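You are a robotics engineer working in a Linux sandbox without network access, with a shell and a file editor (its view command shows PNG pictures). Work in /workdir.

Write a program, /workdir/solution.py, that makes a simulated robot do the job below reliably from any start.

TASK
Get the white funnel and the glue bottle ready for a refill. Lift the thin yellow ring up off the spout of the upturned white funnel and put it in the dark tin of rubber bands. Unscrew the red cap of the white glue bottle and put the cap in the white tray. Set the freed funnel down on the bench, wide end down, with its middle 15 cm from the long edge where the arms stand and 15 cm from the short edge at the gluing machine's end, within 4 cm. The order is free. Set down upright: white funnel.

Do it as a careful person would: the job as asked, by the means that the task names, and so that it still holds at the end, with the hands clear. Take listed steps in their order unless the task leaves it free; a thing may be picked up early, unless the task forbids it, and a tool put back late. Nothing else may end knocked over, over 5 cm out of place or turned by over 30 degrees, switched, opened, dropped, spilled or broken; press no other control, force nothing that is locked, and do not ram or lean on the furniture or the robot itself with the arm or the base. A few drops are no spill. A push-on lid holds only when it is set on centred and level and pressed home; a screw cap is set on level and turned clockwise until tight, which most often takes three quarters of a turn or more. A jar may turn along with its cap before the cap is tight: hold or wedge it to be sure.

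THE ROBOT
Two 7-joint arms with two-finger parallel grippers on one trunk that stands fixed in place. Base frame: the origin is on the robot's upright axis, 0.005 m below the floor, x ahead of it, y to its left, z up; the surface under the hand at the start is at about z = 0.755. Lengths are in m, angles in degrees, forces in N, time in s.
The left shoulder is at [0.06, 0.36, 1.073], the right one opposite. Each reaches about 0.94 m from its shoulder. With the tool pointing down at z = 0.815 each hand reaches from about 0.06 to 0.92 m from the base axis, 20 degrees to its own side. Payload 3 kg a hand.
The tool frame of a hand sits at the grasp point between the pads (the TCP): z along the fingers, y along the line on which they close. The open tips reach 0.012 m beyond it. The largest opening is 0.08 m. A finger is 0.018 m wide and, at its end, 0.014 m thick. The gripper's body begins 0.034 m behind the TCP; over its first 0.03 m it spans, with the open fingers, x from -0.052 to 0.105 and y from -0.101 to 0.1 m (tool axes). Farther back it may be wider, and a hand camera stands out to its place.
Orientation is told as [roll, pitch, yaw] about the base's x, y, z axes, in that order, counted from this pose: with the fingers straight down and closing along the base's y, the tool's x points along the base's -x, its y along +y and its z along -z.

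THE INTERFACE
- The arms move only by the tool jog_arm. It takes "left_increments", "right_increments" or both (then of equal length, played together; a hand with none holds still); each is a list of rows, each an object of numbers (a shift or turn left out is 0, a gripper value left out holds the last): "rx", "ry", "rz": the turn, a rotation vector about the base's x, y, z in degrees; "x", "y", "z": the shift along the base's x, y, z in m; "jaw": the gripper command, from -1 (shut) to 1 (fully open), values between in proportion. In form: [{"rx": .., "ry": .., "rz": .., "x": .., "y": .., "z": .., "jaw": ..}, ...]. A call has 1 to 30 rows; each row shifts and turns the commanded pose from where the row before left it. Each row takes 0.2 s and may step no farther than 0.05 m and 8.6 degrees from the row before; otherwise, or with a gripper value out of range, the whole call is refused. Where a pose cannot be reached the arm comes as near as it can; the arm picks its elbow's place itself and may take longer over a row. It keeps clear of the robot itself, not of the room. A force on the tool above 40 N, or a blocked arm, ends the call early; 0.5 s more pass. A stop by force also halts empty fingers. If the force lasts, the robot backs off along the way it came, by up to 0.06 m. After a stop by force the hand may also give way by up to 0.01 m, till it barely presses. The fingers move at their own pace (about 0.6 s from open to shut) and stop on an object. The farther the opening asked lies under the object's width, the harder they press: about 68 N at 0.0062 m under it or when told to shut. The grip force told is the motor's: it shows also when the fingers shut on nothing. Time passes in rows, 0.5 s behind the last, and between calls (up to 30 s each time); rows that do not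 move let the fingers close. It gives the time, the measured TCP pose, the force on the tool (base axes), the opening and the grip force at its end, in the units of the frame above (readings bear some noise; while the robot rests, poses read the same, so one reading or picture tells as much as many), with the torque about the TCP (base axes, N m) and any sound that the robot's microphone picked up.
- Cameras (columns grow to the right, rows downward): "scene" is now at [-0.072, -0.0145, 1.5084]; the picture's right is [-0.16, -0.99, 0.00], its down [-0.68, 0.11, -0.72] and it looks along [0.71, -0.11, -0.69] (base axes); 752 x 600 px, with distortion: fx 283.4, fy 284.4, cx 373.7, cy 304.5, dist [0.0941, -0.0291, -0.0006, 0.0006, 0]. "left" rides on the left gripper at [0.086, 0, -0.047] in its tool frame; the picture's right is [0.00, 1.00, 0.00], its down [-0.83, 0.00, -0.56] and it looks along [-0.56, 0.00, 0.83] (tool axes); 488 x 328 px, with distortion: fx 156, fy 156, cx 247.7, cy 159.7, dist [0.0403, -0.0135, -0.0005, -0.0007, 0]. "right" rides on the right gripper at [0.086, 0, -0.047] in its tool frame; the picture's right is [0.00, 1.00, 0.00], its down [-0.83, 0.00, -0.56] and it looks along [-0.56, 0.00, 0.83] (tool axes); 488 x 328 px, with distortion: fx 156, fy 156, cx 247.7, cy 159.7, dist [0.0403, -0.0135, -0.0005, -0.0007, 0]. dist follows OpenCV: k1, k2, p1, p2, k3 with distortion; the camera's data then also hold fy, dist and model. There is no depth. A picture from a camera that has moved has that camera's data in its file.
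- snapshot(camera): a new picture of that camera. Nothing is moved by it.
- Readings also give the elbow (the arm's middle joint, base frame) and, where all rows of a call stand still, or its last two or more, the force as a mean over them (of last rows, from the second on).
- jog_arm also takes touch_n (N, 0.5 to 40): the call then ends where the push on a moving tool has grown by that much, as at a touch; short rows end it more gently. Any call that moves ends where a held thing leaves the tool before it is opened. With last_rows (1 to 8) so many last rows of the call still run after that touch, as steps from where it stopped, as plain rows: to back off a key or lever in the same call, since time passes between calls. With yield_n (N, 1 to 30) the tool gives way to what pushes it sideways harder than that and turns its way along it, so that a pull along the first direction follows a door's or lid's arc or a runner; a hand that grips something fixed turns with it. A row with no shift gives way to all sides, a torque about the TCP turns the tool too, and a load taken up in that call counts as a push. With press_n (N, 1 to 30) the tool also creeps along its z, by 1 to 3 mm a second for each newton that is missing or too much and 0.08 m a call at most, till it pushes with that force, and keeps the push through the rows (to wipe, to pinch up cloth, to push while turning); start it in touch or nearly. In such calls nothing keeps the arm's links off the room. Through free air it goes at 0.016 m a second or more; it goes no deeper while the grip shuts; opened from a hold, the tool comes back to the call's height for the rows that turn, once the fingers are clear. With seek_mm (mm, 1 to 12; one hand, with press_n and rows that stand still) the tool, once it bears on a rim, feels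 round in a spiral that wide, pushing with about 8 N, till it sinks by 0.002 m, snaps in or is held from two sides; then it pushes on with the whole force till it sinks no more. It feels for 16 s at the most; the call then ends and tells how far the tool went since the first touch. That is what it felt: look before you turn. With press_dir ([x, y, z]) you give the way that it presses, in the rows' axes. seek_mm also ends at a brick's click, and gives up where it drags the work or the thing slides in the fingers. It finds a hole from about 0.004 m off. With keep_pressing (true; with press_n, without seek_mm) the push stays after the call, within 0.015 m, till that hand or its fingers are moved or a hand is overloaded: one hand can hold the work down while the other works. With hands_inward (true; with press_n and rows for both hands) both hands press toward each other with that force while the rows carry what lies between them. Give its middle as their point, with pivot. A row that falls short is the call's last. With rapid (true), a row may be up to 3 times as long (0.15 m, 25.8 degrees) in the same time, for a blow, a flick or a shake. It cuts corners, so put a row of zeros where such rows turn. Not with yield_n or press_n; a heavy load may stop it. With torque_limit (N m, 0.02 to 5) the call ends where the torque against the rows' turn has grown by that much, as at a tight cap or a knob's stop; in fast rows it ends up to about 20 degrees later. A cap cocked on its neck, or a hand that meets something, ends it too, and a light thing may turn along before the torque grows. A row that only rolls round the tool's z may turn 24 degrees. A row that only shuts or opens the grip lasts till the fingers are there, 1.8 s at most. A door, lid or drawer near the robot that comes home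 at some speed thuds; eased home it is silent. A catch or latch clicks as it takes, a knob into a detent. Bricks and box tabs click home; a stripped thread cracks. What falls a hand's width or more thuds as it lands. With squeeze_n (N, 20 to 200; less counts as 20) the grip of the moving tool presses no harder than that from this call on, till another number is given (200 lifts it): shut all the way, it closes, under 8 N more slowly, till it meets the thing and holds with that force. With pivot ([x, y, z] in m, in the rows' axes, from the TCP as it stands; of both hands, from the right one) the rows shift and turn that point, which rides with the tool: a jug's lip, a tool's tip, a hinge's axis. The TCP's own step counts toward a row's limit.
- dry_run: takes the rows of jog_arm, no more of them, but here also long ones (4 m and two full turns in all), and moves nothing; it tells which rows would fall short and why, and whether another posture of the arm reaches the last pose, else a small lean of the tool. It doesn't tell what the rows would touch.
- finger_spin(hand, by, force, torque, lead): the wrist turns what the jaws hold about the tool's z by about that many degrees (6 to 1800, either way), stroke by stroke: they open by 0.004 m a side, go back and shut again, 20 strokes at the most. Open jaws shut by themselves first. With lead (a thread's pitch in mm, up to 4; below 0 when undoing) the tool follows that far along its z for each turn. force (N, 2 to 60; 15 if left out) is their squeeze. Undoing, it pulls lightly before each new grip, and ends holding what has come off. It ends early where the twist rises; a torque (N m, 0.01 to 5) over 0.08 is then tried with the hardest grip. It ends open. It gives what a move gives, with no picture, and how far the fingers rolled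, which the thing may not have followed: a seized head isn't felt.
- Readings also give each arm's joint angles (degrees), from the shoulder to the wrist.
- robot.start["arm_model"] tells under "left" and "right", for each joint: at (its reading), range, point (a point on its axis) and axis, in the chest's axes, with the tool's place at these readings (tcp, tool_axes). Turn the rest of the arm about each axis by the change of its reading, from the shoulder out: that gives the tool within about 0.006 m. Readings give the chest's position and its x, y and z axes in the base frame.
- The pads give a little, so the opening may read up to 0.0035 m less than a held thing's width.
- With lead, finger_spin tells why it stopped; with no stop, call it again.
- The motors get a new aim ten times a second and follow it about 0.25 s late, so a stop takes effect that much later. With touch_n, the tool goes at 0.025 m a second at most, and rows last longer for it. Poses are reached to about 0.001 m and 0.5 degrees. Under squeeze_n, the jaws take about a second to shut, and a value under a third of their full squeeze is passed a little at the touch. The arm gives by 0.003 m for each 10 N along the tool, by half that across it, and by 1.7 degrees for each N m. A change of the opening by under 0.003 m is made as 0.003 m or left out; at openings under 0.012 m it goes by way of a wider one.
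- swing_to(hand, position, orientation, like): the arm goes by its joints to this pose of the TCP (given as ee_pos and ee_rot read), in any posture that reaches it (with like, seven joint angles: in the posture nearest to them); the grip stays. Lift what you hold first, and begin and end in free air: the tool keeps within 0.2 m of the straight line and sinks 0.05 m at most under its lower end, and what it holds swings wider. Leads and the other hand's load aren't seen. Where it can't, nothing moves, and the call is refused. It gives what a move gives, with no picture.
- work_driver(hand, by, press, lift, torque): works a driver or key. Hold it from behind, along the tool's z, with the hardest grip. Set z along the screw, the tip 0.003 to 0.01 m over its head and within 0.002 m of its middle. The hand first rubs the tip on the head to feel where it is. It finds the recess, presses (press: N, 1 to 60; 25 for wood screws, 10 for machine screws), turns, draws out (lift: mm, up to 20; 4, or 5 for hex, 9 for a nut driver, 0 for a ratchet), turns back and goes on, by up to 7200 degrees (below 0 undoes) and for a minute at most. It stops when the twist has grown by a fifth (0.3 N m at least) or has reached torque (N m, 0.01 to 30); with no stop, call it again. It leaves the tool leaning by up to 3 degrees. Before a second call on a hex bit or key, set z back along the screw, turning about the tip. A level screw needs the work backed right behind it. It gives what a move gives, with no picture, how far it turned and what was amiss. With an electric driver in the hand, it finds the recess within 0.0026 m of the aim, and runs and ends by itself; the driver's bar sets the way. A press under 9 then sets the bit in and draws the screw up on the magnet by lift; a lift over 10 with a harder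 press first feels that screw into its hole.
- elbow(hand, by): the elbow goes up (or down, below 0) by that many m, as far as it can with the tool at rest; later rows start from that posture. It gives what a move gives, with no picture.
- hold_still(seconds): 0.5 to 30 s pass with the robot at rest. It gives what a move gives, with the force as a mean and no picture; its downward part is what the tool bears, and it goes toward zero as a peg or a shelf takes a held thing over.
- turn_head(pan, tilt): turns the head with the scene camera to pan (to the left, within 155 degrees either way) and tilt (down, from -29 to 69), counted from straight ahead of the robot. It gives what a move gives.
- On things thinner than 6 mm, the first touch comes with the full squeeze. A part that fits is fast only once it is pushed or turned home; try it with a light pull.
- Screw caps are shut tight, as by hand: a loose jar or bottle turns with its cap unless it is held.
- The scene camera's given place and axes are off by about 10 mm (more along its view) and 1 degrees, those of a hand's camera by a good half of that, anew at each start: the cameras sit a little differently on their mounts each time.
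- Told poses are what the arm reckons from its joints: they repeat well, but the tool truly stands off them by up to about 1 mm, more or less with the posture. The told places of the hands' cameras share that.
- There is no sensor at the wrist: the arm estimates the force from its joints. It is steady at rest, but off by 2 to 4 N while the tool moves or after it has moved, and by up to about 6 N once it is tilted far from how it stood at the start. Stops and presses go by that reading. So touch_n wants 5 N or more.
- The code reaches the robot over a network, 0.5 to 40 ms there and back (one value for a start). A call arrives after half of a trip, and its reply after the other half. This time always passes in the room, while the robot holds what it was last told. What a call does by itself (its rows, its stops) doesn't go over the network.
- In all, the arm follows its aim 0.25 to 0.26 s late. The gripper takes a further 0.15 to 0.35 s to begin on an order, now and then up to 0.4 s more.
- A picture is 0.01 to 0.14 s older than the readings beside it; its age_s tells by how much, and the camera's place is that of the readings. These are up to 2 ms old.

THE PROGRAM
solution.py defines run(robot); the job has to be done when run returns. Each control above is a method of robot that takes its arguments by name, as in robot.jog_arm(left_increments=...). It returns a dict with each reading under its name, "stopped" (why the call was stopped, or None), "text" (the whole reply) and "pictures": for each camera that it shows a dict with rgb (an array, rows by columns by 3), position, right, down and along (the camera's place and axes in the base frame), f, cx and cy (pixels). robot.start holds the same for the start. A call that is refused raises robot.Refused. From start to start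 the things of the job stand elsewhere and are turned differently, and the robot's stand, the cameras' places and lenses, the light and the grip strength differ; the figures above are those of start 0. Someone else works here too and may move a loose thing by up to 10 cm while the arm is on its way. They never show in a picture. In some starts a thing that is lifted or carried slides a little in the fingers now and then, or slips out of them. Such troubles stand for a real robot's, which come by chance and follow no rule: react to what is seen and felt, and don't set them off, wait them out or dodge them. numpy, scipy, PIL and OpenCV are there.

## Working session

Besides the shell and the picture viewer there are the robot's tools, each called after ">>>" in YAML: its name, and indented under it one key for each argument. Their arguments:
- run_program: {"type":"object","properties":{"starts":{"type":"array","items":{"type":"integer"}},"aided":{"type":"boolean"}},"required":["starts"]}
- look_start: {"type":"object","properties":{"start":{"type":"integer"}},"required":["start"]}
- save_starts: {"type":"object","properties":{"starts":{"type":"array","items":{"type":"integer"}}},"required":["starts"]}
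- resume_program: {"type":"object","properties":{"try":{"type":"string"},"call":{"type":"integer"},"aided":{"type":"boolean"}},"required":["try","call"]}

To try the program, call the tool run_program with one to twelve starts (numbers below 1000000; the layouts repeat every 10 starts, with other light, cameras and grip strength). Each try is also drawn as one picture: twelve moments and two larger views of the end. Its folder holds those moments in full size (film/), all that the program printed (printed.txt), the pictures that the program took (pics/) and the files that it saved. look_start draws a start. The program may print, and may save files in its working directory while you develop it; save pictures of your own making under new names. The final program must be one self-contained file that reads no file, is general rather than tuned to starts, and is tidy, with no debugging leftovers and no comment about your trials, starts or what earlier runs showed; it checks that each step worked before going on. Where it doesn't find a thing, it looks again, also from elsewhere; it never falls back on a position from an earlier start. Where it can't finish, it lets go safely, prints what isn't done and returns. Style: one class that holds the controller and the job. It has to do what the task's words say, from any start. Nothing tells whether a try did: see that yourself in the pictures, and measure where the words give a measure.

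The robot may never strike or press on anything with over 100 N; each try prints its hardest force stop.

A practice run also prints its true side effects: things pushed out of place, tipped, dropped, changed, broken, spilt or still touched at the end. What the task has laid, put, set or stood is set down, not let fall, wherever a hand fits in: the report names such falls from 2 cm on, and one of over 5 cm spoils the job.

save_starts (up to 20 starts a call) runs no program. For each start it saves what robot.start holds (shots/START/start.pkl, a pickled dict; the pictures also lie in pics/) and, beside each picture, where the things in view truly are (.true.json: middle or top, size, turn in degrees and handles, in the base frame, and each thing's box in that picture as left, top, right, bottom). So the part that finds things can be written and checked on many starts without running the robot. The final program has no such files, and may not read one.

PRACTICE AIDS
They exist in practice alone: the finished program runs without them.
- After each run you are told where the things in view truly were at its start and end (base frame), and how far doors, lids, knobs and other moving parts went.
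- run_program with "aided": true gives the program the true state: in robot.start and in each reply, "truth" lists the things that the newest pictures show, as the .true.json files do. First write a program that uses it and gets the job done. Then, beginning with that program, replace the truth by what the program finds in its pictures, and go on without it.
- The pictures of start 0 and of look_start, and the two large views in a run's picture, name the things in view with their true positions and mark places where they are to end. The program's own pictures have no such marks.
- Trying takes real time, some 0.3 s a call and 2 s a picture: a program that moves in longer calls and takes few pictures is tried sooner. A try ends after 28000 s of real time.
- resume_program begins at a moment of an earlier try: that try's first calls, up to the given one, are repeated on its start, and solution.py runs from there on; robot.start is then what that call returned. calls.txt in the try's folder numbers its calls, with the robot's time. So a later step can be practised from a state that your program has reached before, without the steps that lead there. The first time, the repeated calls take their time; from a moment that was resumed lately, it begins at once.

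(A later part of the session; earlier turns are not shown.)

```bash
cd /workdir/dev && wc -l p*.py && cat p0_head.py p1_vision.py
```

```text
   65 p0_head.py
  168 p1_vision.py
  289 p2_find.py
  288 p3_plan.py
  118 p4_move.py
  317 p5_job.py
 1245 total
"""Get the funnel and the glue bottle ready for a refill.

The hand cameras calibrate themselves on the bench and find its corner and the things on it.
The ring goes from the funnel into the tin, the funnel to its place by the corner, and the cap,
unscrewed by one hand while the other holds the bottle, into the tray.
Lengths are in m and angles in degrees; heights of things are counted from the bench top.
"""
import contextlib
import itertools
from types import SimpleNamespace

import cv2
import numpy as np
from scipy.optimize import least_squares
from scipy.spatial import cKDTree
from scipy.spatial.transform import Rotation

HANDS = ("left", "right")
SIDE = {"left": 1, "right": -1}
OTHER = {"left": "right", "right": "left"}
UP = np.array([0.0, 0.0, 1.0])
FINGERS_DOWN = np.diag([-1.0, 1.0, -1.0])

ROUGH_BENCH_Z = 0.755
WORK_MIDDLE, WORK_DEPTH = np.array([0.6, 0.0]), 0.57
GOAL_FROM_EDGES = 0.15
MOST_TRIES = 6

# Round things as stacks of (height, radius), the containers as (length, width, height).
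SHAPES = {
    "funnel": (((0.004, 0.058), (0.0064, 0.058), (0.073, 0.0092)), ((0.073, 0.0085), (0.1257, 0.0064))),
    "bottle": (((0.155, 0.0178), (0.1713, 0.0178)), ((0.150, 0.0172), (0.152, 0.0172))),
    "cap": (((0.001, 0.0178), (0.016, 0.0178)),),
}
BOXES = {"tray": (0.170, 0.100, 0.030), "tin": (0.267, 0.130, 0.038)}
BULK = {"funnel": ((0.012, 0.078), (0.045, 0.052), (0.08, 0.035), (0.127, 0.01)),
        "bottle": ((0.135, 0.033), (0.172, 0.02))}
RING_HALF_AXES, LEAST_RING_SCORE = (0.031, 0.012), 0.42
RING_HEIGHT, SPOUT_GRIP_HEIGHT, BOTTLE_GRIP_HEIGHT, CAP_HEIGHT = 0.0735, 0.103, 0.07, 0.163
BANDS_HEIGHT = 0.032

# The least and the greatest opening of fingers that hold a thing.
GRIP_GAPS = {"ring": (0.018, 0.04), "funnel": (0.008, 0.024), "bottle": (0.054, 0.07), "cap": (0.011, 0.042)}

# Balls (x, y, z, radius in the tool frame) that fill a hand and its wrist.
HAND_BALLS = np.array(
    [(0, 0, -0.135, 0.046), (0, 0, -0.17, 0.048), (0, 0, -0.21, 0.05), (0, 0, -0.25, 0.046),
     (0, 0.065, -0.125, 0.025), (0, -0.065, -0.125, 0.025), (0.09, 0, -0.062, 0.02),
     (0.055, 0, -0.08, 0.012), (-0.032, 0, -0.06, 0.022)]
    + [(0, y, z, 0.026) for y in (-0.078, -0.04, 0, 0.04, 0.078) for z in (-0.06, -0.085)])
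CAMERA_AT, CAMERA_ALONG = np.array([0.086, 0, -0.047]), np.array([-0.56, 0, 0.83])

# Where both hands look from at first: x, y to the hand's own side, height, turn and lean.
SURVEY = ((0.50, 0.20, 0.305, 0, 25), (0.56, 0.20, 0.275, 55, 5), (0.66, 0.17, 0.315, 0, 45),
          (0.56, 0.16, 0.275, -55, 10), (0.60, 0.20, 0.275, 0, -5))

# How things look from above: shade, height of the outline, its half length, half width and
# corner radius, and the least score of a true match.
LOOKS = {
    "funnel": ("white", 0.003, 0.0575, 0.0575, 0.0575, 0.58),
    "tray": ("white", 0.026, 0.085, 0.05, 0.012, 0.5),
    "tin": ("green", 0.03, 0.1335, 0.065, 0.015, 0.5),
    "bottle": ("red", 0.165, 0.019, 0.019, 0.019, 0.5),
    "cap": ("red", 0.012, 0.019, 0.019, 0.019, 0.35),
}


class RefillJob:
    """The controller of the two arms and their cameras, and the job that they do."""

    class Setback(Exception):
        """A step did not work out; it is begun again with a fresh look."""

    def __init__(self, robot):
        self.robot, self.state = robot, robot.start
        self.arms = {hand: self.read_arm(robot.start, hand) for hand in HANDS}
        self.bench_z = ROUGH_BENCH_Z
        self.corner = self.bench_axes = self.clutter = None
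        self.mounts, self.wood, self.places = {}, {}, {}
        self.held = dict.fromkeys(HANDS)
        self.busy_hand = self.side_hold = None
        self.funnel_set, self.undone = False, set()

    # ------------------------------------------------------------------ geometry

    @staticmethod
    def way(heading):
        """The level unit vector of a heading."""
        return np.array([np.cos(np.radians(heading)), np.sin(np.radians(heading)), 0.0])

    @staticmethod
    def heading(vector):
        return float(np.degrees(np.arctan2(vector[1], vector[0])))

    @staticmethod
    def aim(heading, lean=0.0):
        """The tool's axes with its camera toward a heading, the fingers leaning that way from down."""
        return Rotation.from_euler("yz", [lean, heading + 180], degrees=True).as_matrix() @ FINGERS_DOWN

    def over(self, place, height):
        """The point at a height over a place on the bench."""
        return np.array([place[0], place[1], self.bench_z + height])

    # ------------------------------------------------------------------ cameras

    def make_view(self, hand, picture):
        """A picture of a hand's camera, with all that is needed to measure in it."""
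        lens = np.array([[picture["f"], 0, picture["cx"]],
                         [0, picture.get("fy", picture["f"]), picture["cy"]], [0, 0, 1]])
        view = SimpleNamespace(
            hand=hand, rgb=np.asarray(picture["rgb"], np.uint8), lens=lens,
            dist=np.array(picture.get("dist", np.zeros(5)), float),
            told_at=np.array(picture["position"], float),
            told_axes=np.array([picture[axis] for axis in ("right", "down", "along")], float),
            tool=self.pose(hand), gap=self.gap(hand), shades=None)
        self.mount_view(view)
        return view

    def mount_view(self, view):
        """Correct the camera's place by its mount, and mask what the hand itself hides."""
        mount = self.mounts.get(view.hand, np.zeros(6))
        view.at = view.told_at + mount[:3] @ view.told_axes
        view.axes = Rotation.from_rotvec(mount[3:]).as_matrix().T @ view.told_axes
        rows, columns = view.rgb.shape[:2]
        pixels = np.dstack(np.meshgrid(np.arange(1.5, columns, 4), np.arange(1.5, rows, 4)))
        tcp, turn = view.tool
        rays = self.rays(view, pixels) @ view.axes @ turn + 1e-9
        eye, half = (view.at - tcp) @ turn, view.gap / 2
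        parts = [((-0.01, 0, -0.06), (0.03, 0.105, 0.025))]
        for side in (-1, 1):
            parts += [((0, side * (half + 0.006), 0), (0.009, 0.006, 0.012)),
                      ((0, side * (half + 0.009), -0.016), (0.01, 0.009, 0.005)),
                      ((0, side * (half + 0.012), -0.03), (0.011, 0.012, 0.01))]
        margin = 0.002 if view.hand in self.mounts else 0.008
        free = np.ones(pixels.shape[:2], bool)
        for middle, size in parts:
            ends = [(np.add(middle, sign * np.add(size, margin)) - eye) / rays for sign in (-1, 1)]
            free &= np.minimum(*ends).max(-1) > np.maximum(*ends).min(-1)
        view.free = cv2.resize(free.astype(np.float32), (columns, rows))

    @staticmethod
    def rays(view, pixels):
        """Unit rays through pixels, in the camera's axes."""
        flat = cv2.undistortPointsIter(np.reshape(pixels, (-1, 1, 2)).astype(float), view.lens,
                                       view.dist, None, None, (cv2.TERM_CRITERIA_COUNT, 12, 0))
        rays = np.c_[flat[:, 0], np.ones(len(flat))].reshape(np.shape(pixels)[:-1] + (3,))
        return rays / np.linalg.norm(rays, axis=-1, keepdims=True)

    @staticmethod
    def project(view, points):
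        """Pixels of points; those outside the lens's field land far off the picture."""
        seen = (np.asarray(points) - view.at) @ view.axes.T
        depth = np.maximum(seen[..., 2], 1e-4)
        x, y = seen[..., 0] / depth, seen[..., 1] / depth
        r2 = x * x + y * y
        k1, k2, p1, p2, k3 = view.dist
        gain = 1 + r2 * (k1 + r2 * (k2 + r2 * k3))
        bent = np.stack([x * gain + 2 * p1 * x * y + p2 * (r2 + 2 * x * x),
                         y * gain + p1 * (r2 + 2 * y * y) + 2 * p2 * x * y], -1)
        pixels = bent * view.lens.diagonal()[:2] + view.lens[:2, 2]
        return np.where((r2 < 2.8)[..., None], pixels, -999).astype(np.float32)

    @staticmethod
    def sample(image, pixels):
        """An image's values at pixels (rows by columns by 2), zero outside it."""
        return cv2.remap(image, np.asarray(pixels, np.float32), None, cv2.INTER_LINEAR)

    @staticmethod
    def grid(middle, half, cell):
        """A level square of points round a point: x grows with the column, y with the row."""
        steps = np.arange(-round(half / cell), round(half / cell) + 1) * cell
        x, y = np.meshgrid(steps, steps)
        return np.dstack([x, y, np.zeros_like(x)]) + middle

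    def landmarks(self, view):
        """Rays to distinct spots, and their descriptors, taken from the view laid flat."""
        plane = self.grid(self.over(view.at + 0.2 * view.axes[2], 0), 0.45, 0.0018)
        pixels = self.project(view, plane)
        grey = np.log(view.rgb.astype(np.float32).mean(-1) + 15)
        grey = np.clip(128 + 170 * (grey - cv2.GaussianBlur(grey, (0, 0), 12)), 0, 255)
        usable = cv2.erode((self.sample(view.free, pixels) > 0.99).astype(np.uint8), np.ones((11, 11)))
        spots, looks = cv2.SIFT_create(900, contrastThreshold=0.02).detectAndCompute(
            self.sample(grey, pixels).astype(np.uint8), usable)
        cells = np.array([spot.pt + (0.25,) for spot in spots]).reshape(-1, 3) - 0.25
        rays = (plane[0, 0] + 0.0018 * cells - view.at) @ view.axes.T
        return rays / np.linalg.norm(rays, axis=1, keepdims=True), looks

    def calibrate(self, views):
        """Find how the cameras sit on their mounts: rays to the same spot have to meet."""
        marks = [self.landmarks(view) for view in views]
        matches = []
        for (i, (rays_i, looks_i)), (j, (rays_j, looks_j)) in itertools.combinations(enumerate(marks), 2):
            if min(len(rays_i), len(rays_j)) > 2:
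                matches += [((i, j), (rays_i[best.queryIdx], rays_j[best.trainIdx]))
                            for best, second in cv2.BFMatcher().knnMatch(looks_i, looks_j, k=2)
                            if best.distance < 0.7 * second.distance]
        if len(matches) < 100:
            return False
        owner, rays = (np.array(column) for column in zip(*matches))
        camera = np.array([HANDS.index(view.hand) for view in views])
        told_at = np.array([view.told_at for view in views])
        told_axes = np.array([view.told_axes for view in views])
        usual = np.array([0.006] * 3 + [0.012] * 3)

        def meet(scaled):
            mounts = (scaled.reshape(2, 6) * usual)[camera]
            eyes = (told_at + np.einsum("vi,vij->vj", mounts[:, :3], told_axes))[owner]
            axes = Rotation.from_rotvec(-mounts[:, 3:]).as_matrix() @ told_axes
            a, b = np.einsum("mki,mkij->kmj", rays, axes[owner])
            base, normal = eyes[:, 1] - eyes[:, 0], np.cross(a, b)
            sine = np.linalg.norm(normal, axis=1) + 1e-9
            far_a, far_b = ((np.cross(base, ray) * normal).sum(1) / sine ** 2 for ray in (b, a))
            height = eyes[:, 0, 2] + far_a * a[:, 2]
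            sound = (sine > 0.08) & (height > -0.2) & (height < self.bench_z + 0.2)
            return (base * normal).sum(1) / sine, np.hypot(far_a, far_b), sound

        scaled = np.zeros(12)
        for gate in (0.06, 0.015, 0.007):
            miss, distance, sound = meet(scaled)
            keep = sound & (np.abs(miss) < gate * distance)

            def errors(trial):
                ratio = meet(trial)[0][keep] / distance[keep] / (gate / 3)
                return np.r_[np.sign(ratio) * np.sqrt(np.log1p(ratio ** 2)), trial]

            scaled = least_squares(errors, scaled, max_nfev=20).x
        self.dbg = (len(keep), keep.sum(), np.bincount(camera[owner[keep]].sum(1)), np.std(meet(scaled)[0][keep] / distance[keep]))  # DEV
        if np.bincount(camera[owner[keep]].ravel(), minlength=2).min() < 80:
            return False
        self.mounts = dict(zip(HANDS, scaled.reshape(2, 6) * usual))
        for view in views:
            self.mount_view(view)
        return True
```

```bash
cd /workdir/dev && cat p2_find.py
```

```text
    # ------------------------------------------------------------------ finding things

    @staticmethod
    def tones(view, haze=4):
        """Brightness, warmth and greenness of each pixel, on a log scale; haze mutes dark colours."""
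        red, green, blue = cv2.split(np.log(cv2.GaussianBlur(view.rgb.astype(np.float32), (0, 0), 0.7) + haze))
        return np.dstack([(red + green + blue) / 3, red - blue, green - (red + blue) / 2])

    def tones_at(self, view, tones, points):
        pixels = self.project(view, np.reshape(points, (1, -1, 3)))
        return self.sample(tones, pixels)[self.sample(view.free, pixels) > 0.99]

    @staticmethod
    def settle_tone(samples, tone):
        """The middle of the cluster of samples whose hue is near that of a tone."""
        for _ in range(4):
            near = samples[np.hypot(samples[:, 1] - tone[1], 2 * (samples[:, 2] - tone[2])) < 0.09]
            if len(near) > 30:
                tone = np.median(near, axis=0)
        return tone

    def learn_wood(self, views):
        """Each camera's colour of the bench top: the warmest large patch in front of the robot."""
        patch = self.grid(self.over((0.58, -0.05), 0), 0.2, 0.008)
        for hand in HANDS:
            samples = np.vstack([self.tones_at(v, self.tones(v), patch) for v in views if v.hand == hand])
            warm = samples[samples[:, 1] > np.percentile(samples[:, 1], 65)]
            self.wood[hand] = self.settle_tone(samples, np.median(warm, axis=0))

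    def shade(self, view, name):
        """How well each pixel fits a colour, judged against the wood in the same picture."""
        if view.shades is None:
            tones = self.tones(view)
            patch = self.grid(self.over(view.at + 0.1 * view.axes[2], 0), 0.3, 0.008)
            if self.corner is not None:
                patch = patch[self.on_bench(patch)]
            wood = self.wood[view.hand]
            if patch.size:
                wood = self.settle_tone(self.tones_at(view, tones, patch), wood)
            bright, warm, green = cv2.split((tones - wood).astype(np.float32))
            red, blue = np.exp(bright + warm / 2 - green / 3), np.exp(bright - warm / 2 - green / 3)
            view.shades = {
                "wood": np.exp(-(warm / 0.13) ** 2 - (green / 0.05) ** 2 - (bright / 0.6) ** 2),
                "white": np.clip((bright + 0.05) / 0.3, 0, 1) * np.clip((-warm - 0.05) / 0.15, 0, 1),
                "green": np.clip((cv2.GaussianBlur(green, (0, 0), 1.2) - 0.02) / 0.05, 0, 1) * (warm < 0.15),
                "red": np.clip((warm / 2 - green - 0.13) / 0.22, 0, 1) * np.clip(-green / 0.12, 0, 1),
                "ochre": self.tones(view, 60) @ np.float32([0, 1, -0.3]),
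                "white edge": blue,
                "red edge": red - np.exp(bright + 2 * green / 3),
            }
        return view.shades[name]

    def top_view(self, views, shade, points):
        """A shade at points, as a mean over views that favours steep ones, and where it is known."""
        total, weights = np.zeros((2,) + points.shape[:2], np.float32)
        for view in views:
            pixels, sight = self.project(view, points), view.at - points
            weight = (self.sample(view.free, pixels) > 0.99) * (sight[..., 2] ** 2 / (sight ** 2).sum(-1)) ** 2
            total += weight * self.sample(self.shade(view, shade), pixels)
            weights += weight
        return total / np.maximum(weights, 1e-6), (weights > 0.01).astype(np.float32)

    def find_corner(self, views):
        """Find the bench's near left corner: wood inside both of its edges and none outside."""
        cell, band, along, across = 0.004, 7, 150, 100
        points = self.grid(self.over((0.5, 0.0), 0), 0.9, cell)
        wood, known = self.top_view(views, "wood", points)
        layers, size = np.dstack([wood, known]), len(wood)
        best = (0.3, None, None)
        for yaw in range(-70, 71):
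            warp = cv2.getRotationMatrix2D((size // 2, size // 2), -yaw, 1)
            wood, known = cv2.split(cv2.warpAffine(layers, warp, (size, size), flags=cv2.WARP_INVERSE_MAP | 1))
            steps = []
            for axis, box, run, anchor in ((1, (band, 1), (1, along), (0, along - 1)),
                                           (0, (1, band), (across, 1), (0, 0))):
                mean, sure = (cv2.blur(layer, box, anchor=(0, 0)) for layer in (wood, known))
                step = (mean - np.roll(mean, band, axis)) * (sure + np.roll(sure, band, axis) > 1.99)
                steps.append(cv2.blur(step, run, anchor=anchor))
            score = np.sqrt(np.maximum(steps[0], 0) * np.maximum(-steps[1], 0))
            _, top, _, (column, row) = cv2.minMaxLoc(score)
            if top > best[0]:
                best = (top, points[0, 0, :2] + cell * warp @ (column - 0.5, row - 0.5, 1), yaw)
        self.dbg = best  # DEV
        if best[1] is None:
            return False
        self.corner = best[1]
        self.bench_axes = np.array([self.way(best[2] - 90)[:2], self.way(best[2])[:2]])
        for view in views:
            view.shades = None
        return True

    def from_edges(self, points):
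        """Distances of points from the bench's short edge and from its long edge."""
        return (np.asarray(points)[..., :2] - self.corner) @ self.bench_axes.T

    def on_bench(self, points, margin=0.0):
        return self.from_edges(points).min(-1) > margin

    def in_work_area(self, points):
        return self.on_bench(points) & (self.from_edges(points)[..., 1] < WORK_DEPTH)

    def match(self, views, name, middle, half, higher=0.0):
        """The best match of a thing's outline from above within a square, or None."""
        shade, height, long, wide, radius, least = LOOKS[name]
        cell, band = 0.003, 0.018
        reach = np.hypot(long, wide) + band
        points = self.grid(self.over(middle, height + higher), half + reach, cell)
        value, known = self.top_view(views, shade, points)
        allowed = self.in_work_area(points) & (np.abs(points[..., :2] - middle[:2]).max(-1) <= half)
        offsets = self.grid(np.zeros(3), reach, cell)
        best = SimpleNamespace(score=-1.0)
        for yaw in [0] if long == wide else range(0, 180, 3):
            x, y = np.abs(offsets @ self.way(yaw)), np.abs(offsets @ self.way(yaw + 90))
            outward = np.hypot(np.maximum(x - long + radius, 0), np.maximum(y - wide + radius, 0)) - radius
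            score = -1.0
            for zone, fit in ((outward < -cell, value), ((outward > cell) & (outward < band), 1 - value)):
                zone = zone.astype(np.float32) / zone.sum()
                score = score + cv2.filter2D(fit * known, -1, zone) / np.maximum(cv2.filter2D(known, -1, zone), 0.55)
            _, top, _, (column, row) = cv2.minMaxLoc(np.where(allowed, score, -1))
            if top > best.score:
                best = SimpleNamespace(score=top, at=points[row, column, :2], yaw=float(yaw), height=height + higher)
        self.dbg = best  # DEV
        return best if best.score >= least else None

    def match_ring(self, views, middle, half, height):
        """The best match within a square of a thin oval that is more ochre than both its sides, or None."""
        cell, side, pad = 0.001, 8, 42
        points = self.grid(self.over(middle, height), half + pad * cell, cell)
        value, known = self.top_view(views, "ochre", points)
        known = cv2.erode(known, np.ones((2 * side + 1,) * 2))
        grain = cv2.medianBlur(cv2.convertScaleAbs(value - cv2.GaussianBlur(value, (0, 0), 4), alpha=2500), 61)
        ridges = []
        for angle in range(0, 180, 15):
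            sides = [cv2.warpAffine(value, np.c_[np.eye(2), by * self.way(angle)[:2]], value.shape) for by in (-side, side)]
            ridges.append(np.clip((value - np.maximum(*sides) - grain / np.float32(2500)) / 0.04, -0.5, 1) * known)
        points = points[pad:-pad, pad:-pad]
        allowed, size = self.in_work_area(points), len(points)
        circle = np.array([self.way(angle)[:2] for angle in np.arange(7.5, 360, 15)])
        normals = np.array([self.heading(point / RING_HALF_AXES) for point in circle])
        best = SimpleNamespace(score=-1.0)
        for yaw in range(0, 180, 3):
            oval = (circle * RING_HALF_AXES) @ [self.way(yaw)[:2], self.way(yaw + 90)[:2]]
            score = sum(ridges[round((yaw + normal) / 15) % 12][row:row + size, column:column + size]
                        for normal, (column, row) in zip(normals, np.round(oval / cell).astype(int) + pad))
            score = cv2.GaussianBlur(score / len(circle), (0, 0), 1)
            _, top, _, (column, row) = cv2.minMaxLoc(np.where(allowed, score, -1))
            if top > best.score:
                best = SimpleNamespace(score=top, at=points[row, column, :2], yaw=float(yaw), height=height)
        self.dbg = best  # DEV
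        return best if best.score >= LEAST_RING_SCORE else None

    def outline(self, view, name, foot):
        """Points on a round thing's outline in a view, with their outward normals in pixels."""
        circle = np.array([self.way(angle) for angle in range(0, 360, 8)])
        hulls = []
        for stack in SHAPES[name]:
            points = np.vstack([foot + height * UP + radius * circle for height, radius in stack])
            seen = (points - view.at) @ view.axes.T
            flat = (seen[:, :2] / np.maximum(seen[:, 2:], 1e-3) * view.lens[0, 0]).astype(np.float32)
            order = cv2.convexHull(flat, returnPoints=False)[:, 0]
            hulls.append((points[order], flat[order]))
        found = []
        for points, flat in hulls:
            sides = np.roll(flat, -1, axis=0) - flat
            lengths = np.linalg.norm(sides, axis=1)
            ends = np.r_[0, np.cumsum(lengths)]
            for step in np.interp(np.linspace(0, ends[-1], 60, endpoint=False), ends, np.arange(len(ends))):
                k, part = int(step), step % 1
                normal = np.array([sides[k, 1], -sides[k, 0]]) / lengths[k]
                beyond = tuple(map(float, flat[k] + part * sides[k] + 3 * normal))
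                if all(other is flat or cv2.pointPolygonTest(other, beyond, True) < -2 for _, other in hulls):
                    found.append(np.r_[points[k] + part * (points[(k + 1) % len(points)] - points[k]), normal])
        found = np.reshape(found, (-1, 5))
        return found[:, :3], found[:, 3:]

    def fit(self, views, name, place, tie=2000.0):
        """Fit the funnel or the bottle's cap to the edges in views; the tie holds it to the bench's height.

        Gives the middle of the thing's foot and the share of its outline that is borne out.
        """
        return max((self.draw_to_edges(views, name, place, tie, reaches)
                    for reaches in ((4, 4, 3, 3), (8, 5, 4, 3, 3), (14, 8, 4, 4, 3, 3))), key=lambda fit: fit[1])

    def draw_to_edges(self, views, name, place, tie, reaches):
        """Shift an outline step by step to the strongest edges within so many pixels of it."""
        shade, least = ("white edge", 0.05) if name == "funnel" else ("red edge", 0.06)
        foot = self.over(place, 0)
        for reach in reaches:
            slopes, misses, count = [], [], 0
            for view in views:
                points, normals = self.outline(view, name, foot)
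                if not len(points):
                    continue
                pixels, steps = self.project(view, points), np.arange(-reach, reach + 0.1, 0.25)
                lines = pixels[:, None] + steps[:, None] * normals[:, None]
                profiles = cv2.GaussianBlur(self.sample(self.shade(view, shade), lines), (13, 1), 3)
                drop = -np.gradient(profiles, 0.25, axis=1)
                clear = self.sample(view.free, lines).min(1) > 0.99
                good = clear & (drop.max(1) > least)
                moved = [((self.project(view, points + step) - pixels) * normals).sum(1) for step in 0.001 * np.eye(3)]
                slopes.append(np.transpose(moved)[good] / 0.001)
                misses.append(steps[drop.argmax(1)][good])
                count += clear.sum()
            if sum(map(len, misses)) < 15:
                return foot, 0.0
            slopes, misses, shift = np.vstack(slopes), np.concatenate(misses), np.zeros(3)
            for scale in (reach, reach / 2, reach / 4, 0.7, 0.7):
                weight = 1 / np.hypot(1, (misses - slopes @ shift) / scale)
                shift = np.linalg.lstsq(np.vstack([slopes * weight[:, None], tie * UP]),
                                        np.r_[misses * weight, tie * (self.bench_z - foot[2])], rcond=None)[0]
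            foot = foot + shift
        return foot, float(np.sum(np.abs(misses - slopes @ shift) < 1.6) / count)

    def find_bench_height(self, views):
        """Take the height of the bench top from the funnel and the bottle that stand on it."""
        matches = {name: self.match(views, name, WORK_MIDDLE, 0.6) for name in BULK}
        feet = [self.fit(views, name, found.at, tie=0) for name, found in matches.items() if found]
        heights = [foot[2] for foot, share in feet if share > 0.6]
        if heights:
            self.bench_z = float(np.mean(heights))
        return bool(heights)

    def spot(self, views, name, half=0.16):
        """Find a thing in views, near where it was last, and note its place. True if found."""
        middle = self.places[name].at if name in self.places and half < 0.5 else WORK_MIDDLE
        if name in ("ring", "cap"):
            found = self.spot_small(views, name, middle, half)
        else:
            found = self.match(views, name, middle, half)
            if found and name in SHAPES:
                foot, share = self.fit(views, name, found.at)
                found.at = foot[:2]
                found = found if share > 0.6 else None
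        if found:
            self.places[name] = found
        return bool(found)

    def spot_small(self, views, name, middle, half):
        """The ring or the cap, wherever it lies: on the funnel, on the bands in the tin, or lower."""
        if name == "ring" and self.spot(views, "funnel", half):
            found = self.match_ring(views, self.places["funnel"].at, 0.022, RING_HEIGHT)
            if found:
                return found
        if name == "cap":
            views = [self.hide_bottle(view) for view in views]
        options = []
        for level, near, within in ((0.0, middle, half), (BANDS_HEIGHT, self.places["tin"].at, 0.14)):
            found = (self.match_ring(views, near, within, level + 0.004) if name == "ring"
                     else self.match(views, name, near, within, level))
            if found and self.lies_in(found.at, "tin") == bool(level):
                options.append(found)
        return max(options, key=lambda option: option.score, default=None)

    def hide_bottle(self, view):
        """A copy of a view in which the bottle, with its red label and collar, is masked."""
        pixels = self.project(view, [self.over(self.places["bottle"].at, height) + 0.038 * self.way(angle)
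                                     for height in (0.02, 0.06, 0.1, 0.13, 0.16) for angle in range(0, 360, 30)])
        pixels, free = pixels[pixels[:, 0] > -999].astype(np.int32), view.free.copy()
        if len(pixels) > 2:
            cv2.fillConvexPoly(free, cv2.convexHull(pixels), 0)
        return SimpleNamespace(**{**vars(view), "free": free})

    def confirm(self, hand, name):
        """A close look at the funnel or the bottle; gives by how much it stands off its noted place."""
        place = self.places[name]
        foot, share = self.fit([self.snapshot(hand)], name, place.at)
        shift = foot - self.over(place.at, 0)
        if share < 0.45 or np.linalg.norm(shift) > 0.012:
            raise self.Setback(f"the {name} is no longer where it was seen")
        return shift

    def box_offset(self, points, name):
        """How far points lie outside a container's walls, along it and across it."""
        place = self.places[name]
        axes = np.array([self.way(place.yaw)[:2], self.way(place.yaw + 90)[:2]])
        return np.abs((np.asarray(points)[..., :2] - place.at) @ axes.T) - np.array(BOXES[name][:2]) / 2

    def lies_in(self, point, name):
        return self.box_offset(point, name).max() < -0.008

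    def map_clutter(self, views):
        """Note the patches of the bench that are neither bare wood nor under a thing of the job."""
        points = self.grid(self.over(WORK_MIDDLE, 0), 0.75, 0.01)
        wood, known = self.top_view(views, "wood", points)
        apart = self.room_by_things(np.dstack([points, np.zeros_like(wood)])) > 0.025
        taken = ((wood < 0.12) & (known > 0) & self.on_bench(points, 0.03) & apart).astype(np.uint8)
        taken = cv2.morphologyEx(taken, cv2.MORPH_OPEN, np.ones((4, 4)))
        self.clutter = cKDTree(points[taken > 0][:, :2])
```

```bash
cd /workdir/dev && cat p3_plan.py
```

```text
    # ------------------------------------------------------------------ planning

    @staticmethod
    def read_arm(start, hand):
        """An arm's chain in the base frame. The elbow is kept short of its stretched position."""
        model, chest, origin = start["arm_model"][hand], np.array(start["chest axes"]), start["chest position"]
        low, high = np.array(model["range"], float).T
        low[3] = 38.0
        axes = np.array(model["axis"]) @ chest
        return SimpleNamespace(
            at=np.array(model["at"]), low=low, high=high, points=np.array(model["point"]) @ chest + origin,
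            axes=axes / np.linalg.norm(axes, axis=1, keepdims=True),
            tcp=np.array(model["tcp"]) @ chest + origin, turn=(np.array(model["tool_axes"]) @ chest).T)

    def chain(self, hand, joints):
        """The tool's place and axes, and each joint's point and axis, in a posture."""
        arm = self.arms[hand]
        turn, shift, points, axes = np.eye(3), np.zeros(3), [], []
        steps = Rotation.from_rotvec(arm.axes * np.radians(joints - arm.at)[:, None]).as_matrix()
        for point, axis, step in zip(arm.points, arm.axes, steps):
            points.append(turn @ point + shift)
            axes.append(turn @ axis)
            turn = turn @ step
            shift = points[-1] - turn @ point
        return turn @ arm.tcp + shift, turn @ arm.turn, np.array(points), np.array(axes)

    def solve(self, hand, pose, joints, easing=0):
        """The posture near the given one for a pose, or None; easing rounds leave the limits."""
        arm = self.arms[hand]
        for count in range(easing + 10):
            tcp, turn, points, axes = self.chain(hand, joints)
            error = np.r_[pose[0] - tcp, 0.3 * Rotation.from_matrix(pose[1] @ turn.T).as_rotvec()]
            if count >= easing and np.linalg.norm(error) < 0.001:
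                return joints
            jacobian = np.vstack([np.cross(axes, tcp - points).T, 0.3 * axes.T])
            inverse = np.linalg.solve(jacobian @ jacobian.T + 1e-4 * np.eye(6), jacobian).T
            pull = np.zeros(7)
            if count < easing:
                pull = -0.3 * ((2 * joints - arm.low - arm.high) / (arm.high - arm.low)) ** 5
                pull[2] -= 0.001 * joints[2]
            step = pull + inverse @ (error - jacobian @ pull)
            joints = np.clip(joints + np.degrees(step) / max(1, np.abs(step).max() / 0.3), arm.low, arm.high)
        return None

    def postures(self, hand, pose):
        """The distinct elbow-up postures that reach a pose."""
        found = []
        if np.linalg.norm(pose[0] - 0.207 * pose[1][:, 2] - self.arms[hand].points[0]) < 0.81:
            for forearm, wrist in ((0, 0), (0, -140), (90, 20), (-90, -40)):
                joints = self.solve(hand, pose, np.array([10.0, 25, 5, 115, forearm, 65, wrist]), 25)
                if joints is not None and all(np.abs(joints - other).max() > 30 for other in found):
                    found.append(joints)
        return found

    def follow(self, hand, joints, poses):
        """The postures along straight moves through poses, or None if they can't be reached."""
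        path, (at, turn) = [joints], self.chain(hand, joints)[:2]
        for next_at, next_turn in poses:
            twist = Rotation.from_matrix(next_turn @ turn.T).as_rotvec()
            count = int(max(np.linalg.norm(next_at - at) / 0.035, np.linalg.norm(twist) / 0.25)) + 1
            for part in np.arange(1, count + 1) / count:
                pose = at + part * (next_at - at), Rotation.from_rotvec(part * twist).as_matrix() @ turn
                path.append(self.solve(hand, pose, path[-1]))
                if path[-1] is None:
                    return None
            at, turn = next_at, next_turn
        return path

    def balls(self, hand, joints):
        """Balls (x, y, z, radius) that fill an arm from the elbow on."""
        tcp, turn, points, axes = self.chain(hand, joints)
        forward, inward = -SIDE[hand] * axes[4], -SIDE[hand] * axes[5]
        arm = [(*(points[3] + aside * axes[3]), 0.065) for aside in (-0.05, 0.05)]
        arm += [(*(points[4] - back * forward + aside * inward), radius) for back, aside, radius in (
            (0.37, 0, 0.06), (0.3, 0, 0.06), (0.22, 0, 0.06), (0.16, 0.05, 0.05), (0.08, 0.08, 0.045),
            (0, 0.075, 0.055), (0, 0, 0.055))]
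        return np.vstack([arm, np.c_[tcp + HAND_BALLS[:, :3] @ turn.T, HAND_BALLS[:, 3]]])

    def room_by_things(self, balls, skip=()):
        """The gap between each ball and the nearest of the funnel, the bottle, the tray and the tin."""
        heights, gaps = balls[..., 2] - self.bench_z, []
        for name in (*BULK, *BOXES):
            if name in skip:
                continue
            if name in BOXES:
                tiers = [(BOXES[name][2], np.linalg.norm(np.maximum(self.box_offset(balls, name), 0), axis=-1))]
            else:
                apart = np.linalg.norm(balls[..., :2] - self.places[name].at, axis=-1)
                tiers = [(top, np.maximum(apart - radius, 0)) for top, radius in BULK[name]]
            gaps += [np.hypot(aside, np.maximum(heights - top, 0)) for top, aside in tiers]
        return np.min(gaps, axis=0) - balls[..., 3]

    def room_by_clutter(self, balls):
        """The gap between each ball and the clutter, which is taken as taller at the bench's back."""
        tops = self.bench_z + np.interp(self.from_edges(balls)[..., 1], (0.52, 0.62), (0.09, 0.25))
        return np.hypot(self.clutter.query(balls[..., :2])[0], np.maximum(balls[..., 2] - tops, 0)) - balls[..., 3]

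    def rate(self, hand, path, skip=(), load=None, other=None):
        """A cost for a path's nearness to joint limits and obstacles; infinite if it would hit."""
        if path is None:
            return np.inf
        arm = self.arms[hand]
        slack = min(np.min(path - arm.low), np.min(arm.high - path))
        balls = np.vstack([self.balls(hand, joints) for joints in path])
        bench = np.min(balls[:, 2] - balls[:, 3]) - self.bench_z
        partner = np.inf
        if other is not None:
            theirs = self.balls(OTHER[hand], other)
            partner = np.min(np.linalg.norm(balls[:, None, :3] - theirs[:, :3], axis=2) - balls[:, 3:] - theirs[:, 3])
        if load is not None:
            tools = [self.chain(hand, joints) for joints in path]
            balls = np.vstack([balls] + [np.c_[tool[0] + load[:, :3] @ tool[1].T, load[:, 3]] for tool in tools])
        things = self.room_by_things(balls, skip).min()
        if slack < 5 or min(bench, things, partner) < 0.003:
            return np.inf
        return (max(0, 22 - slack) / 10 + 100 * max(0, 0.014 - min(bench, partner)) + 50 * max(0, 0.025 - things)
                + 100 * max(0, 0.01 - self.room_by_clutter(balls).min()))

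    def partner(self, hand):
        """The other arm's posture if it has to stay where it is, holding the bottle."""
        return self.joints(OTHER[hand]) if self.held[OTHER[hand]] == "bottle" else None

    @staticmethod
    def cheapest(options, cost_of):
        """The option with the least price plus cost, noted in its total, or None."""
        best = None
        for option in sorted(options, key=lambda option: option.price):
            if best and option.price >= best.total - 0.3:
                break
            option.total = option.price + cost_of(option)
            if option.total < (best.total if best else np.inf):
                best = option
        return best

    def rate_reach(self, option, skip=(), other=None):
        """The cost of coming through an option's poses; notes the postures at the first and the last."""
        best = np.inf
        for joints in self.postures(option.hand, option.poses[-1]):
            path = self.follow(option.hand, joints, option.poses[-2::-1])
            cost = self.rate(option.hand, path, skip, other=other)
            if cost < best:
                best, option.first, option.last = cost, path[-1], joints
        return best

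    def drop_spots(self, name, into):
        """Where a thing may be set down: (price, the point of it that was taken, headings or None)."""
        if into == "tin":
            tin = self.places["tin"]
            return [(0.0, self.over(tin.at, 0.033) + along * self.way(tin.yaw), tin.yaw + np.arange(0, 360, 90))
                    for along in (-0.042, 0.042)]
        if into == "tray":
            tray = self.places["tray"]
            return [(10 * abs(along), self.over(tray.at, 0.011) + along * self.way(tray.yaw), None)
                    for along in (0, -0.035, 0.035)]
        if into == "goal":
            middle, half, cell = self.goal(), 0.018, 0.009
        else:
            middle, half, cell = self.goal() + 0.2 * self.bench_axes[0], 0.12, 0.04
        height, radius = {"funnel": (SPOUT_GRIP_HEIGHT, 0.08), "ring": (0.004, 0.06), "cap": (0.008, 0.06)}[name]
        spots = []
        for point in self.grid(self.over(middle, 0), half, cell).reshape(-1, 3):
            ball = np.r_[point, radius]
            lack = max(0, -min(self.room_by_things(ball, (name,)), self.room_by_clutter(ball)))
            if lack < 0.02 and self.on_bench(point, radius):
                spots.append((40 * np.linalg.norm(point[:2] - middle) + 200 * lack, point + height * UP, None))
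        return spots

    def plan_delivery(self, grip, joints, into):
        """The best way to bring a held thing from a posture down to a spot, or None."""
        at, turn = self.chain(grip.hand, joints)[:2]
        heading, options = self.heading(turn[:, 1]) + 90, []
        for price, point, headings in self.drop_spots(grip.name, into):
            turns = np.arange(-225, 226, 45) if headings is None else np.r_[
                (headings - heading) % 360, (headings - heading) % 360 - 360]
            for by, more_lean, higher in itertools.product(turns, grip.more_leans, (0, 0.045, 0.1, 0.19)):
                end_turn = self.aim(heading + by, grip.lean + more_lean)
                end = point - end_turn @ grip.offset + 0.0004 * more_lean * UP
                hover = end + (grip.hover + higher) * UP
                start = np.r_[at[:2], max(at[2], hover[2])]
                midway = np.r_[(start + hover)[:2] / 2, start[2]], self.aim(heading + by / 2, grip.lean + more_lean / 2)
                options.append(SimpleNamespace(price=price + abs(by) / 180 + more_lean / 15 + 10 * higher,
                                               poses=[(start, turn), midway, (hover, end_turn)], end=end))

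        def cost_of(option):
            path, other = self.follow(grip.hand, joints, option.poses), self.partner(grip.hand)
            cost = self.rate(grip.hand, path, (grip.name,), grip.load, other)
            if np.isfinite(cost):
                descent = self.follow(grip.hand, path[-1], [(option.end, option.poses[-1][1])])
                cost = max(cost, self.rate(grip.hand, descent, (grip.name,), other=other))
            return cost

        return self.cheapest(options, cost_of)

    def make_grip(self, hand, name, point, heading):
        """A way to take a thing from above at a point of it."""
        lean, offset, lift, hover, more_leans = 0.0, np.zeros(3), 0.07, 0.1, (0, 12, 25)
        load = np.array([(0, 0, 0.005, 0.022), (0, 0.025, 0, 0.015), (0, -0.025, 0, 0.015)])
        if name == "funnel":
            lift, hover, more_leans = 0.015, 0.015, (0,)
            load = np.array([(*(0.055 * self.way(angle)[:2]), SPOUT_GRIP_HEIGHT - 0.008, 0.008)
                             for angle in range(0, 360, 20)])
        elif name == "cap":
            offset, lift = 0.005 * UP, 0.04
        elif point[2] - self.bench_z > 0.06:
            # On the funnel the hand leans, so that its palm stays beside the tip of the spout.
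            lean, lift, hover = 35.0, 0.095, 0.12
            offset = self.aim(0, lean).T @ (0.01, 0, 0) + 0.006 * UP
        else:
            offset = 0.0095 * UP
        turn = self.aim(heading, lean)
        tcp = point - turn @ offset
        return SimpleNamespace(hand=hand, name=name, lean=lean, offset=offset, lift=lift, hover=hover, load=load,
                               more_leans=more_leans, poses=[(self.over(tcp, 0.24), turn), (tcp, turn)])

    def plan_grip(self, name, height, into):
        """The best grip on a loose thing, with a view to where it is to go."""
        place, options = self.places[name], []
        headings = (place.yaw, place.yaw + 180) if name == "ring" else range(0, 360, 30)
        for hand, heading in itertools.product(HANDS, headings):
            grip = self.make_grip(hand, name, self.over(place.at, height), heading)
            change = Rotation.from_matrix(grip.poses[0][1] @ self.pose(hand)[1].T).magnitude()
            grip.price = 0.3 * change + 0.5 * (hand != self.busy_hand)
            options.append(grip)

        def cost_of(grip):
            cost = self.rate_reach(grip, ("funnel",) if height > 0.06 else ())
            if np.isfinite(cost):
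                tcp, turn = grip.poses[-1]
                lifted = self.follow(grip.hand, grip.last, [(tcp + grip.lift * UP, turn)])
                delivery = lifted and self.plan_delivery(grip, lifted[-1], into)
                cost += delivery.total if delivery else 20
            return cost

        return self.need(self.cheapest(options, cost_of), f"no way to take the {name}")

    def plan_cap_grip(self, hand, place, other):
        """The grip on the cap of a bottle at a place, with room for the wrist to turn both ways."""
        outward = self.heading(place - self.arms[hand].points[0, :2])
        grip = self.make_grip(hand, "cap", self.over(place, CAP_HEIGHT), outward + 180 - 45 * SIDE[hand])
        grip.total = self.rate_reach(grip, ("bottle",), other)
        if np.isfinite(grip.total):
            rolls = [np.r_[grip.last[:6], roll] for roll in range(-180, 91, 30)]
            grip.total = max(grip.total, self.rate(hand, rolls, ("bottle",), other=other))
        return grip

    def plan_side_hold(self):
        """Which hand holds the bottle, from which side, and where the other can reach its cap."""
        home, options = self.places["bottle"].at, []
        shifts = [np.zeros(2)] + [far * self.way(angle)[:2] for far in (0.05, 0.1, 0.15, 0.21, 0.28, 0.36)
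                                  for angle in range(0, 360, 20)]
        for hand, shift in itertools.product(HANDS, shifts):
            if np.linalg.norm(home + shift - self.arms[OTHER[hand]].points[0, :2]) > 0.79:
                continue
            if shift.any():
                trail = np.array([(*self.over(home + part * shift, 0), 0.033) for part in np.linspace(0.2, 1, 12)])
                if (min(self.room_by_things(trail, ("bottle",)).min(), self.room_by_clutter(trail).min()) < 0.015
                        or not self.on_bench(trail[-1], 0.06)):
                    continue
            outward = self.heading(home - self.arms[hand].points[0, :2])
            for bend in (-45, -30, 20, 35, 50, 65, 80, 95, 110, 125):
                turn = self.aim(outward - SIDE[hand] * bend, 89)
                tcp = self.over(home, BOTTLE_GRIP_HEIGHT) - 0.004 * turn[:, 2]
                before = self.over(tcp - 0.085 * turn[:, 2], BOTTLE_GRIP_HEIGHT)
                options.append(SimpleNamespace(
                    hand=hand, home=home, shift=np.r_[shift, 0],
                    poses=[(self.over(before, 0.34), turn), (before, turn), (tcp, turn)],
                    price=abs(bend - 75) / 60 + 1.0 * shift.any() + 6 * np.linalg.norm(shift)))
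        reaches = {}

        def cost_of(hold):
            tcp, turn = hold.poses[-1]
            key = hold.hand, turn.tobytes()
            if key not in reaches:
                reaches[key] = self.rate_reach(hold, ("bottle",)), hold
            cost, like = reaches[key]
            if not np.isfinite(cost):
                return cost
            hold.first, path = like.first, self.follow(hold.hand, like.last, [(tcp + hold.shift, turn)])
            cost = max(cost, self.rate(hold.hand, path, ("bottle",)))
            if not np.isfinite(cost):
                return cost
            turner = OTHER[hold.hand]
            to_tray = np.linalg.norm(self.places["tray"].at - self.arms[turner].points[0, :2])
            return (cost + self.plan_cap_grip(turner, home + hold.shift[:2], path[-1]).total
                    + np.interp(to_tray, (0.78, 0.86, 0.9), (0, 1, 4)))

        return self.need(self.cheapest(options, cost_of), "no way to hold the bottle")
```

```bash
cd /workdir/dev && cat p4_move.py
```

```text
    # ------------------------------------------------------------------ moving

    def need(self, result, complaint):
        if not result:
            raise self.Setback(complaint)
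        return result

    def call(self, control, **arguments):
        """Use one of the robot's controls and keep its readings; gives why it stopped, if it did."""
        self.state = getattr(self.robot, control)(**arguments)
        return self.state["stopped"]

    def pose(self, hand):
        turn = Rotation.from_euler("xyz", self.state[f"{hand}_ee_rot"], degrees=True).as_matrix()
        return np.array(self.state[f"{hand}_ee_pos"]), turn @ FINGERS_DOWN

    def joints(self, hand):
        return np.array(self.state[f"{hand}_joint angles"])

    def gap(self, hand):
        return self.state[f"{hand}_finger_gap"]

    def snapshot(self, hand):
        self.call("hold_still", seconds=0.5)
        return self.make_view(hand, self.robot.snapshot(camera=hand)["pictures"][hand])

    def move_hands(self, targets, pace=0.035, **limits):
        """Move hands together in straight lines to poses; gives why they stopped early, if they did."""
        ways = {}
        for hand, (at, turn) in targets.items():
            now, now_turn = self.pose(hand)
            twist = np.zeros(3) if turn is None else Rotation.from_matrix(turn @ now_turn.T).as_rotvec(degrees=True)
            ways[hand] = np.r_[at - now, twist]
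        count = 1 + int(max(max(np.linalg.norm(way[:3]) / pace, np.linalg.norm(way[3:]) / 8) for way in ways.values()))
        for done in range(0, count, 30):
            rows = {f"{hand}_increments": [dict(zip(("x", "y", "z", "rx", "ry", "rz"), (way / count).tolist()))]
                    * min(30, count - done) for hand, way in ways.items()}
            if self.call("jog_arm", **rows, **limits):
                return self.state["stopped"]
        return None

    def move(self, hand, at, turn=None, pace=0.035):
        """A straight move that has to arrive, with what the hand holds still in it."""
        self.move_hands({hand: (at, turn)}, pace)
        self.check_hold(hand)
        self.need(np.linalg.norm(self.pose(hand)[0] - at) < 0.008, f"the {hand} hand fell short of its aim")

    def feel(self, hand, at, turn=None, slack=0.003):
        """Go slowly to a point until a touch; True if the hand came within the slack of it."""
        for touch in (5, 8):
            self.move_hands({hand: (at, turn)}, 0.004, touch_n=touch)
            self.check_hold(hand)
            if np.linalg.norm(self.pose(hand)[0] - at) < slack:
                return True
        return False

    def set_jaws(self, hand, gap, squeeze=20):
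        self.call("jog_arm", **{f"{hand}_increments": [{"jaw": min(1.0, gap / 0.04 - 1)}, {}]}, squeeze_n=squeeze)

    def take(self, hand, name, squeeze):
        self.set_jaws(hand, 0, squeeze)
        for _ in range(4):
            before = self.gap(hand)
            self.call("hold_still", seconds=0.5)
            if before - self.gap(hand) < 0.0005:
                break
        self.held[hand] = name
        self.check_hold(hand)

    def check_hold(self, hand):
        """Raise a setback if the fingers' opening tells that a held thing is not between them."""
        name = self.held[hand]
        if name and not (GRIP_GAPS[name][0] < self.gap(hand) < GRIP_GAPS[name][1]
                         and self.state[f"{hand}_grasp_force"] > 3):
            self.held[hand] = None
            self.places[name].at = self.pose(hand)[0][:2]
            raise self.Setback(f"the {name} is not in the {hand} hand")

    def release(self, hand, by=0.016):
        self.held[hand] = None
        self.set_jaws(hand, self.gap(hand) + by)

    def rise(self, hand, height=0.24):
        at = self.pose(hand)[0]
        if at[2] < self.bench_z + height - 0.01:
            self.move_hands({hand: (self.over(at, height), None)})

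    def swing(self, hand, pose, joints):
        """Go up over everything, and then by the joints to a pose; True if the arm got there."""
        if np.abs(joints - self.joints(hand)).max() < 20 and self.pose(hand)[0][2] > self.bench_z + 0.22:
            self.move_hands({hand: pose})
        else:
            self.rise(hand)
            angles = Rotation.from_matrix(pose[1] @ FINGERS_DOWN).as_euler("xyz", degrees=True)
            try:
                self.call("swing_to", hand=hand, position=pose[0].tolist(), orientation=angles.tolist(),
                          like=joints.tolist())
            except self.robot.Refused:
                return False
        return np.linalg.norm(self.pose(hand)[0] - pose[0]) < 0.01

    def park(self, hand):
        """Put a hand high up on its own side, out of the other's way."""
        pose = self.over((0.46, 0.47 * SIDE[hand]), 0.36), self.aim(180)
        if np.linalg.norm(self.pose(hand)[0] - pose[0]) > 0.02:
            if not self.swing(hand, pose, self.postures(hand, pose)[0]):
                self.move_hands({hand: pose})

    def go_to(self, option):
        """Bring a hand to the first pose of a planned reach."""
        hand = self.busy_hand = option.hand
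        if self.partner(hand) is None:
            self.park(OTHER[hand])
        if not self.swing(hand, option.poses[0], option.first):
            self.park(hand)
            if not self.swing(hand, option.poses[0], option.first):
                self.move(hand, *option.poses[0])
```

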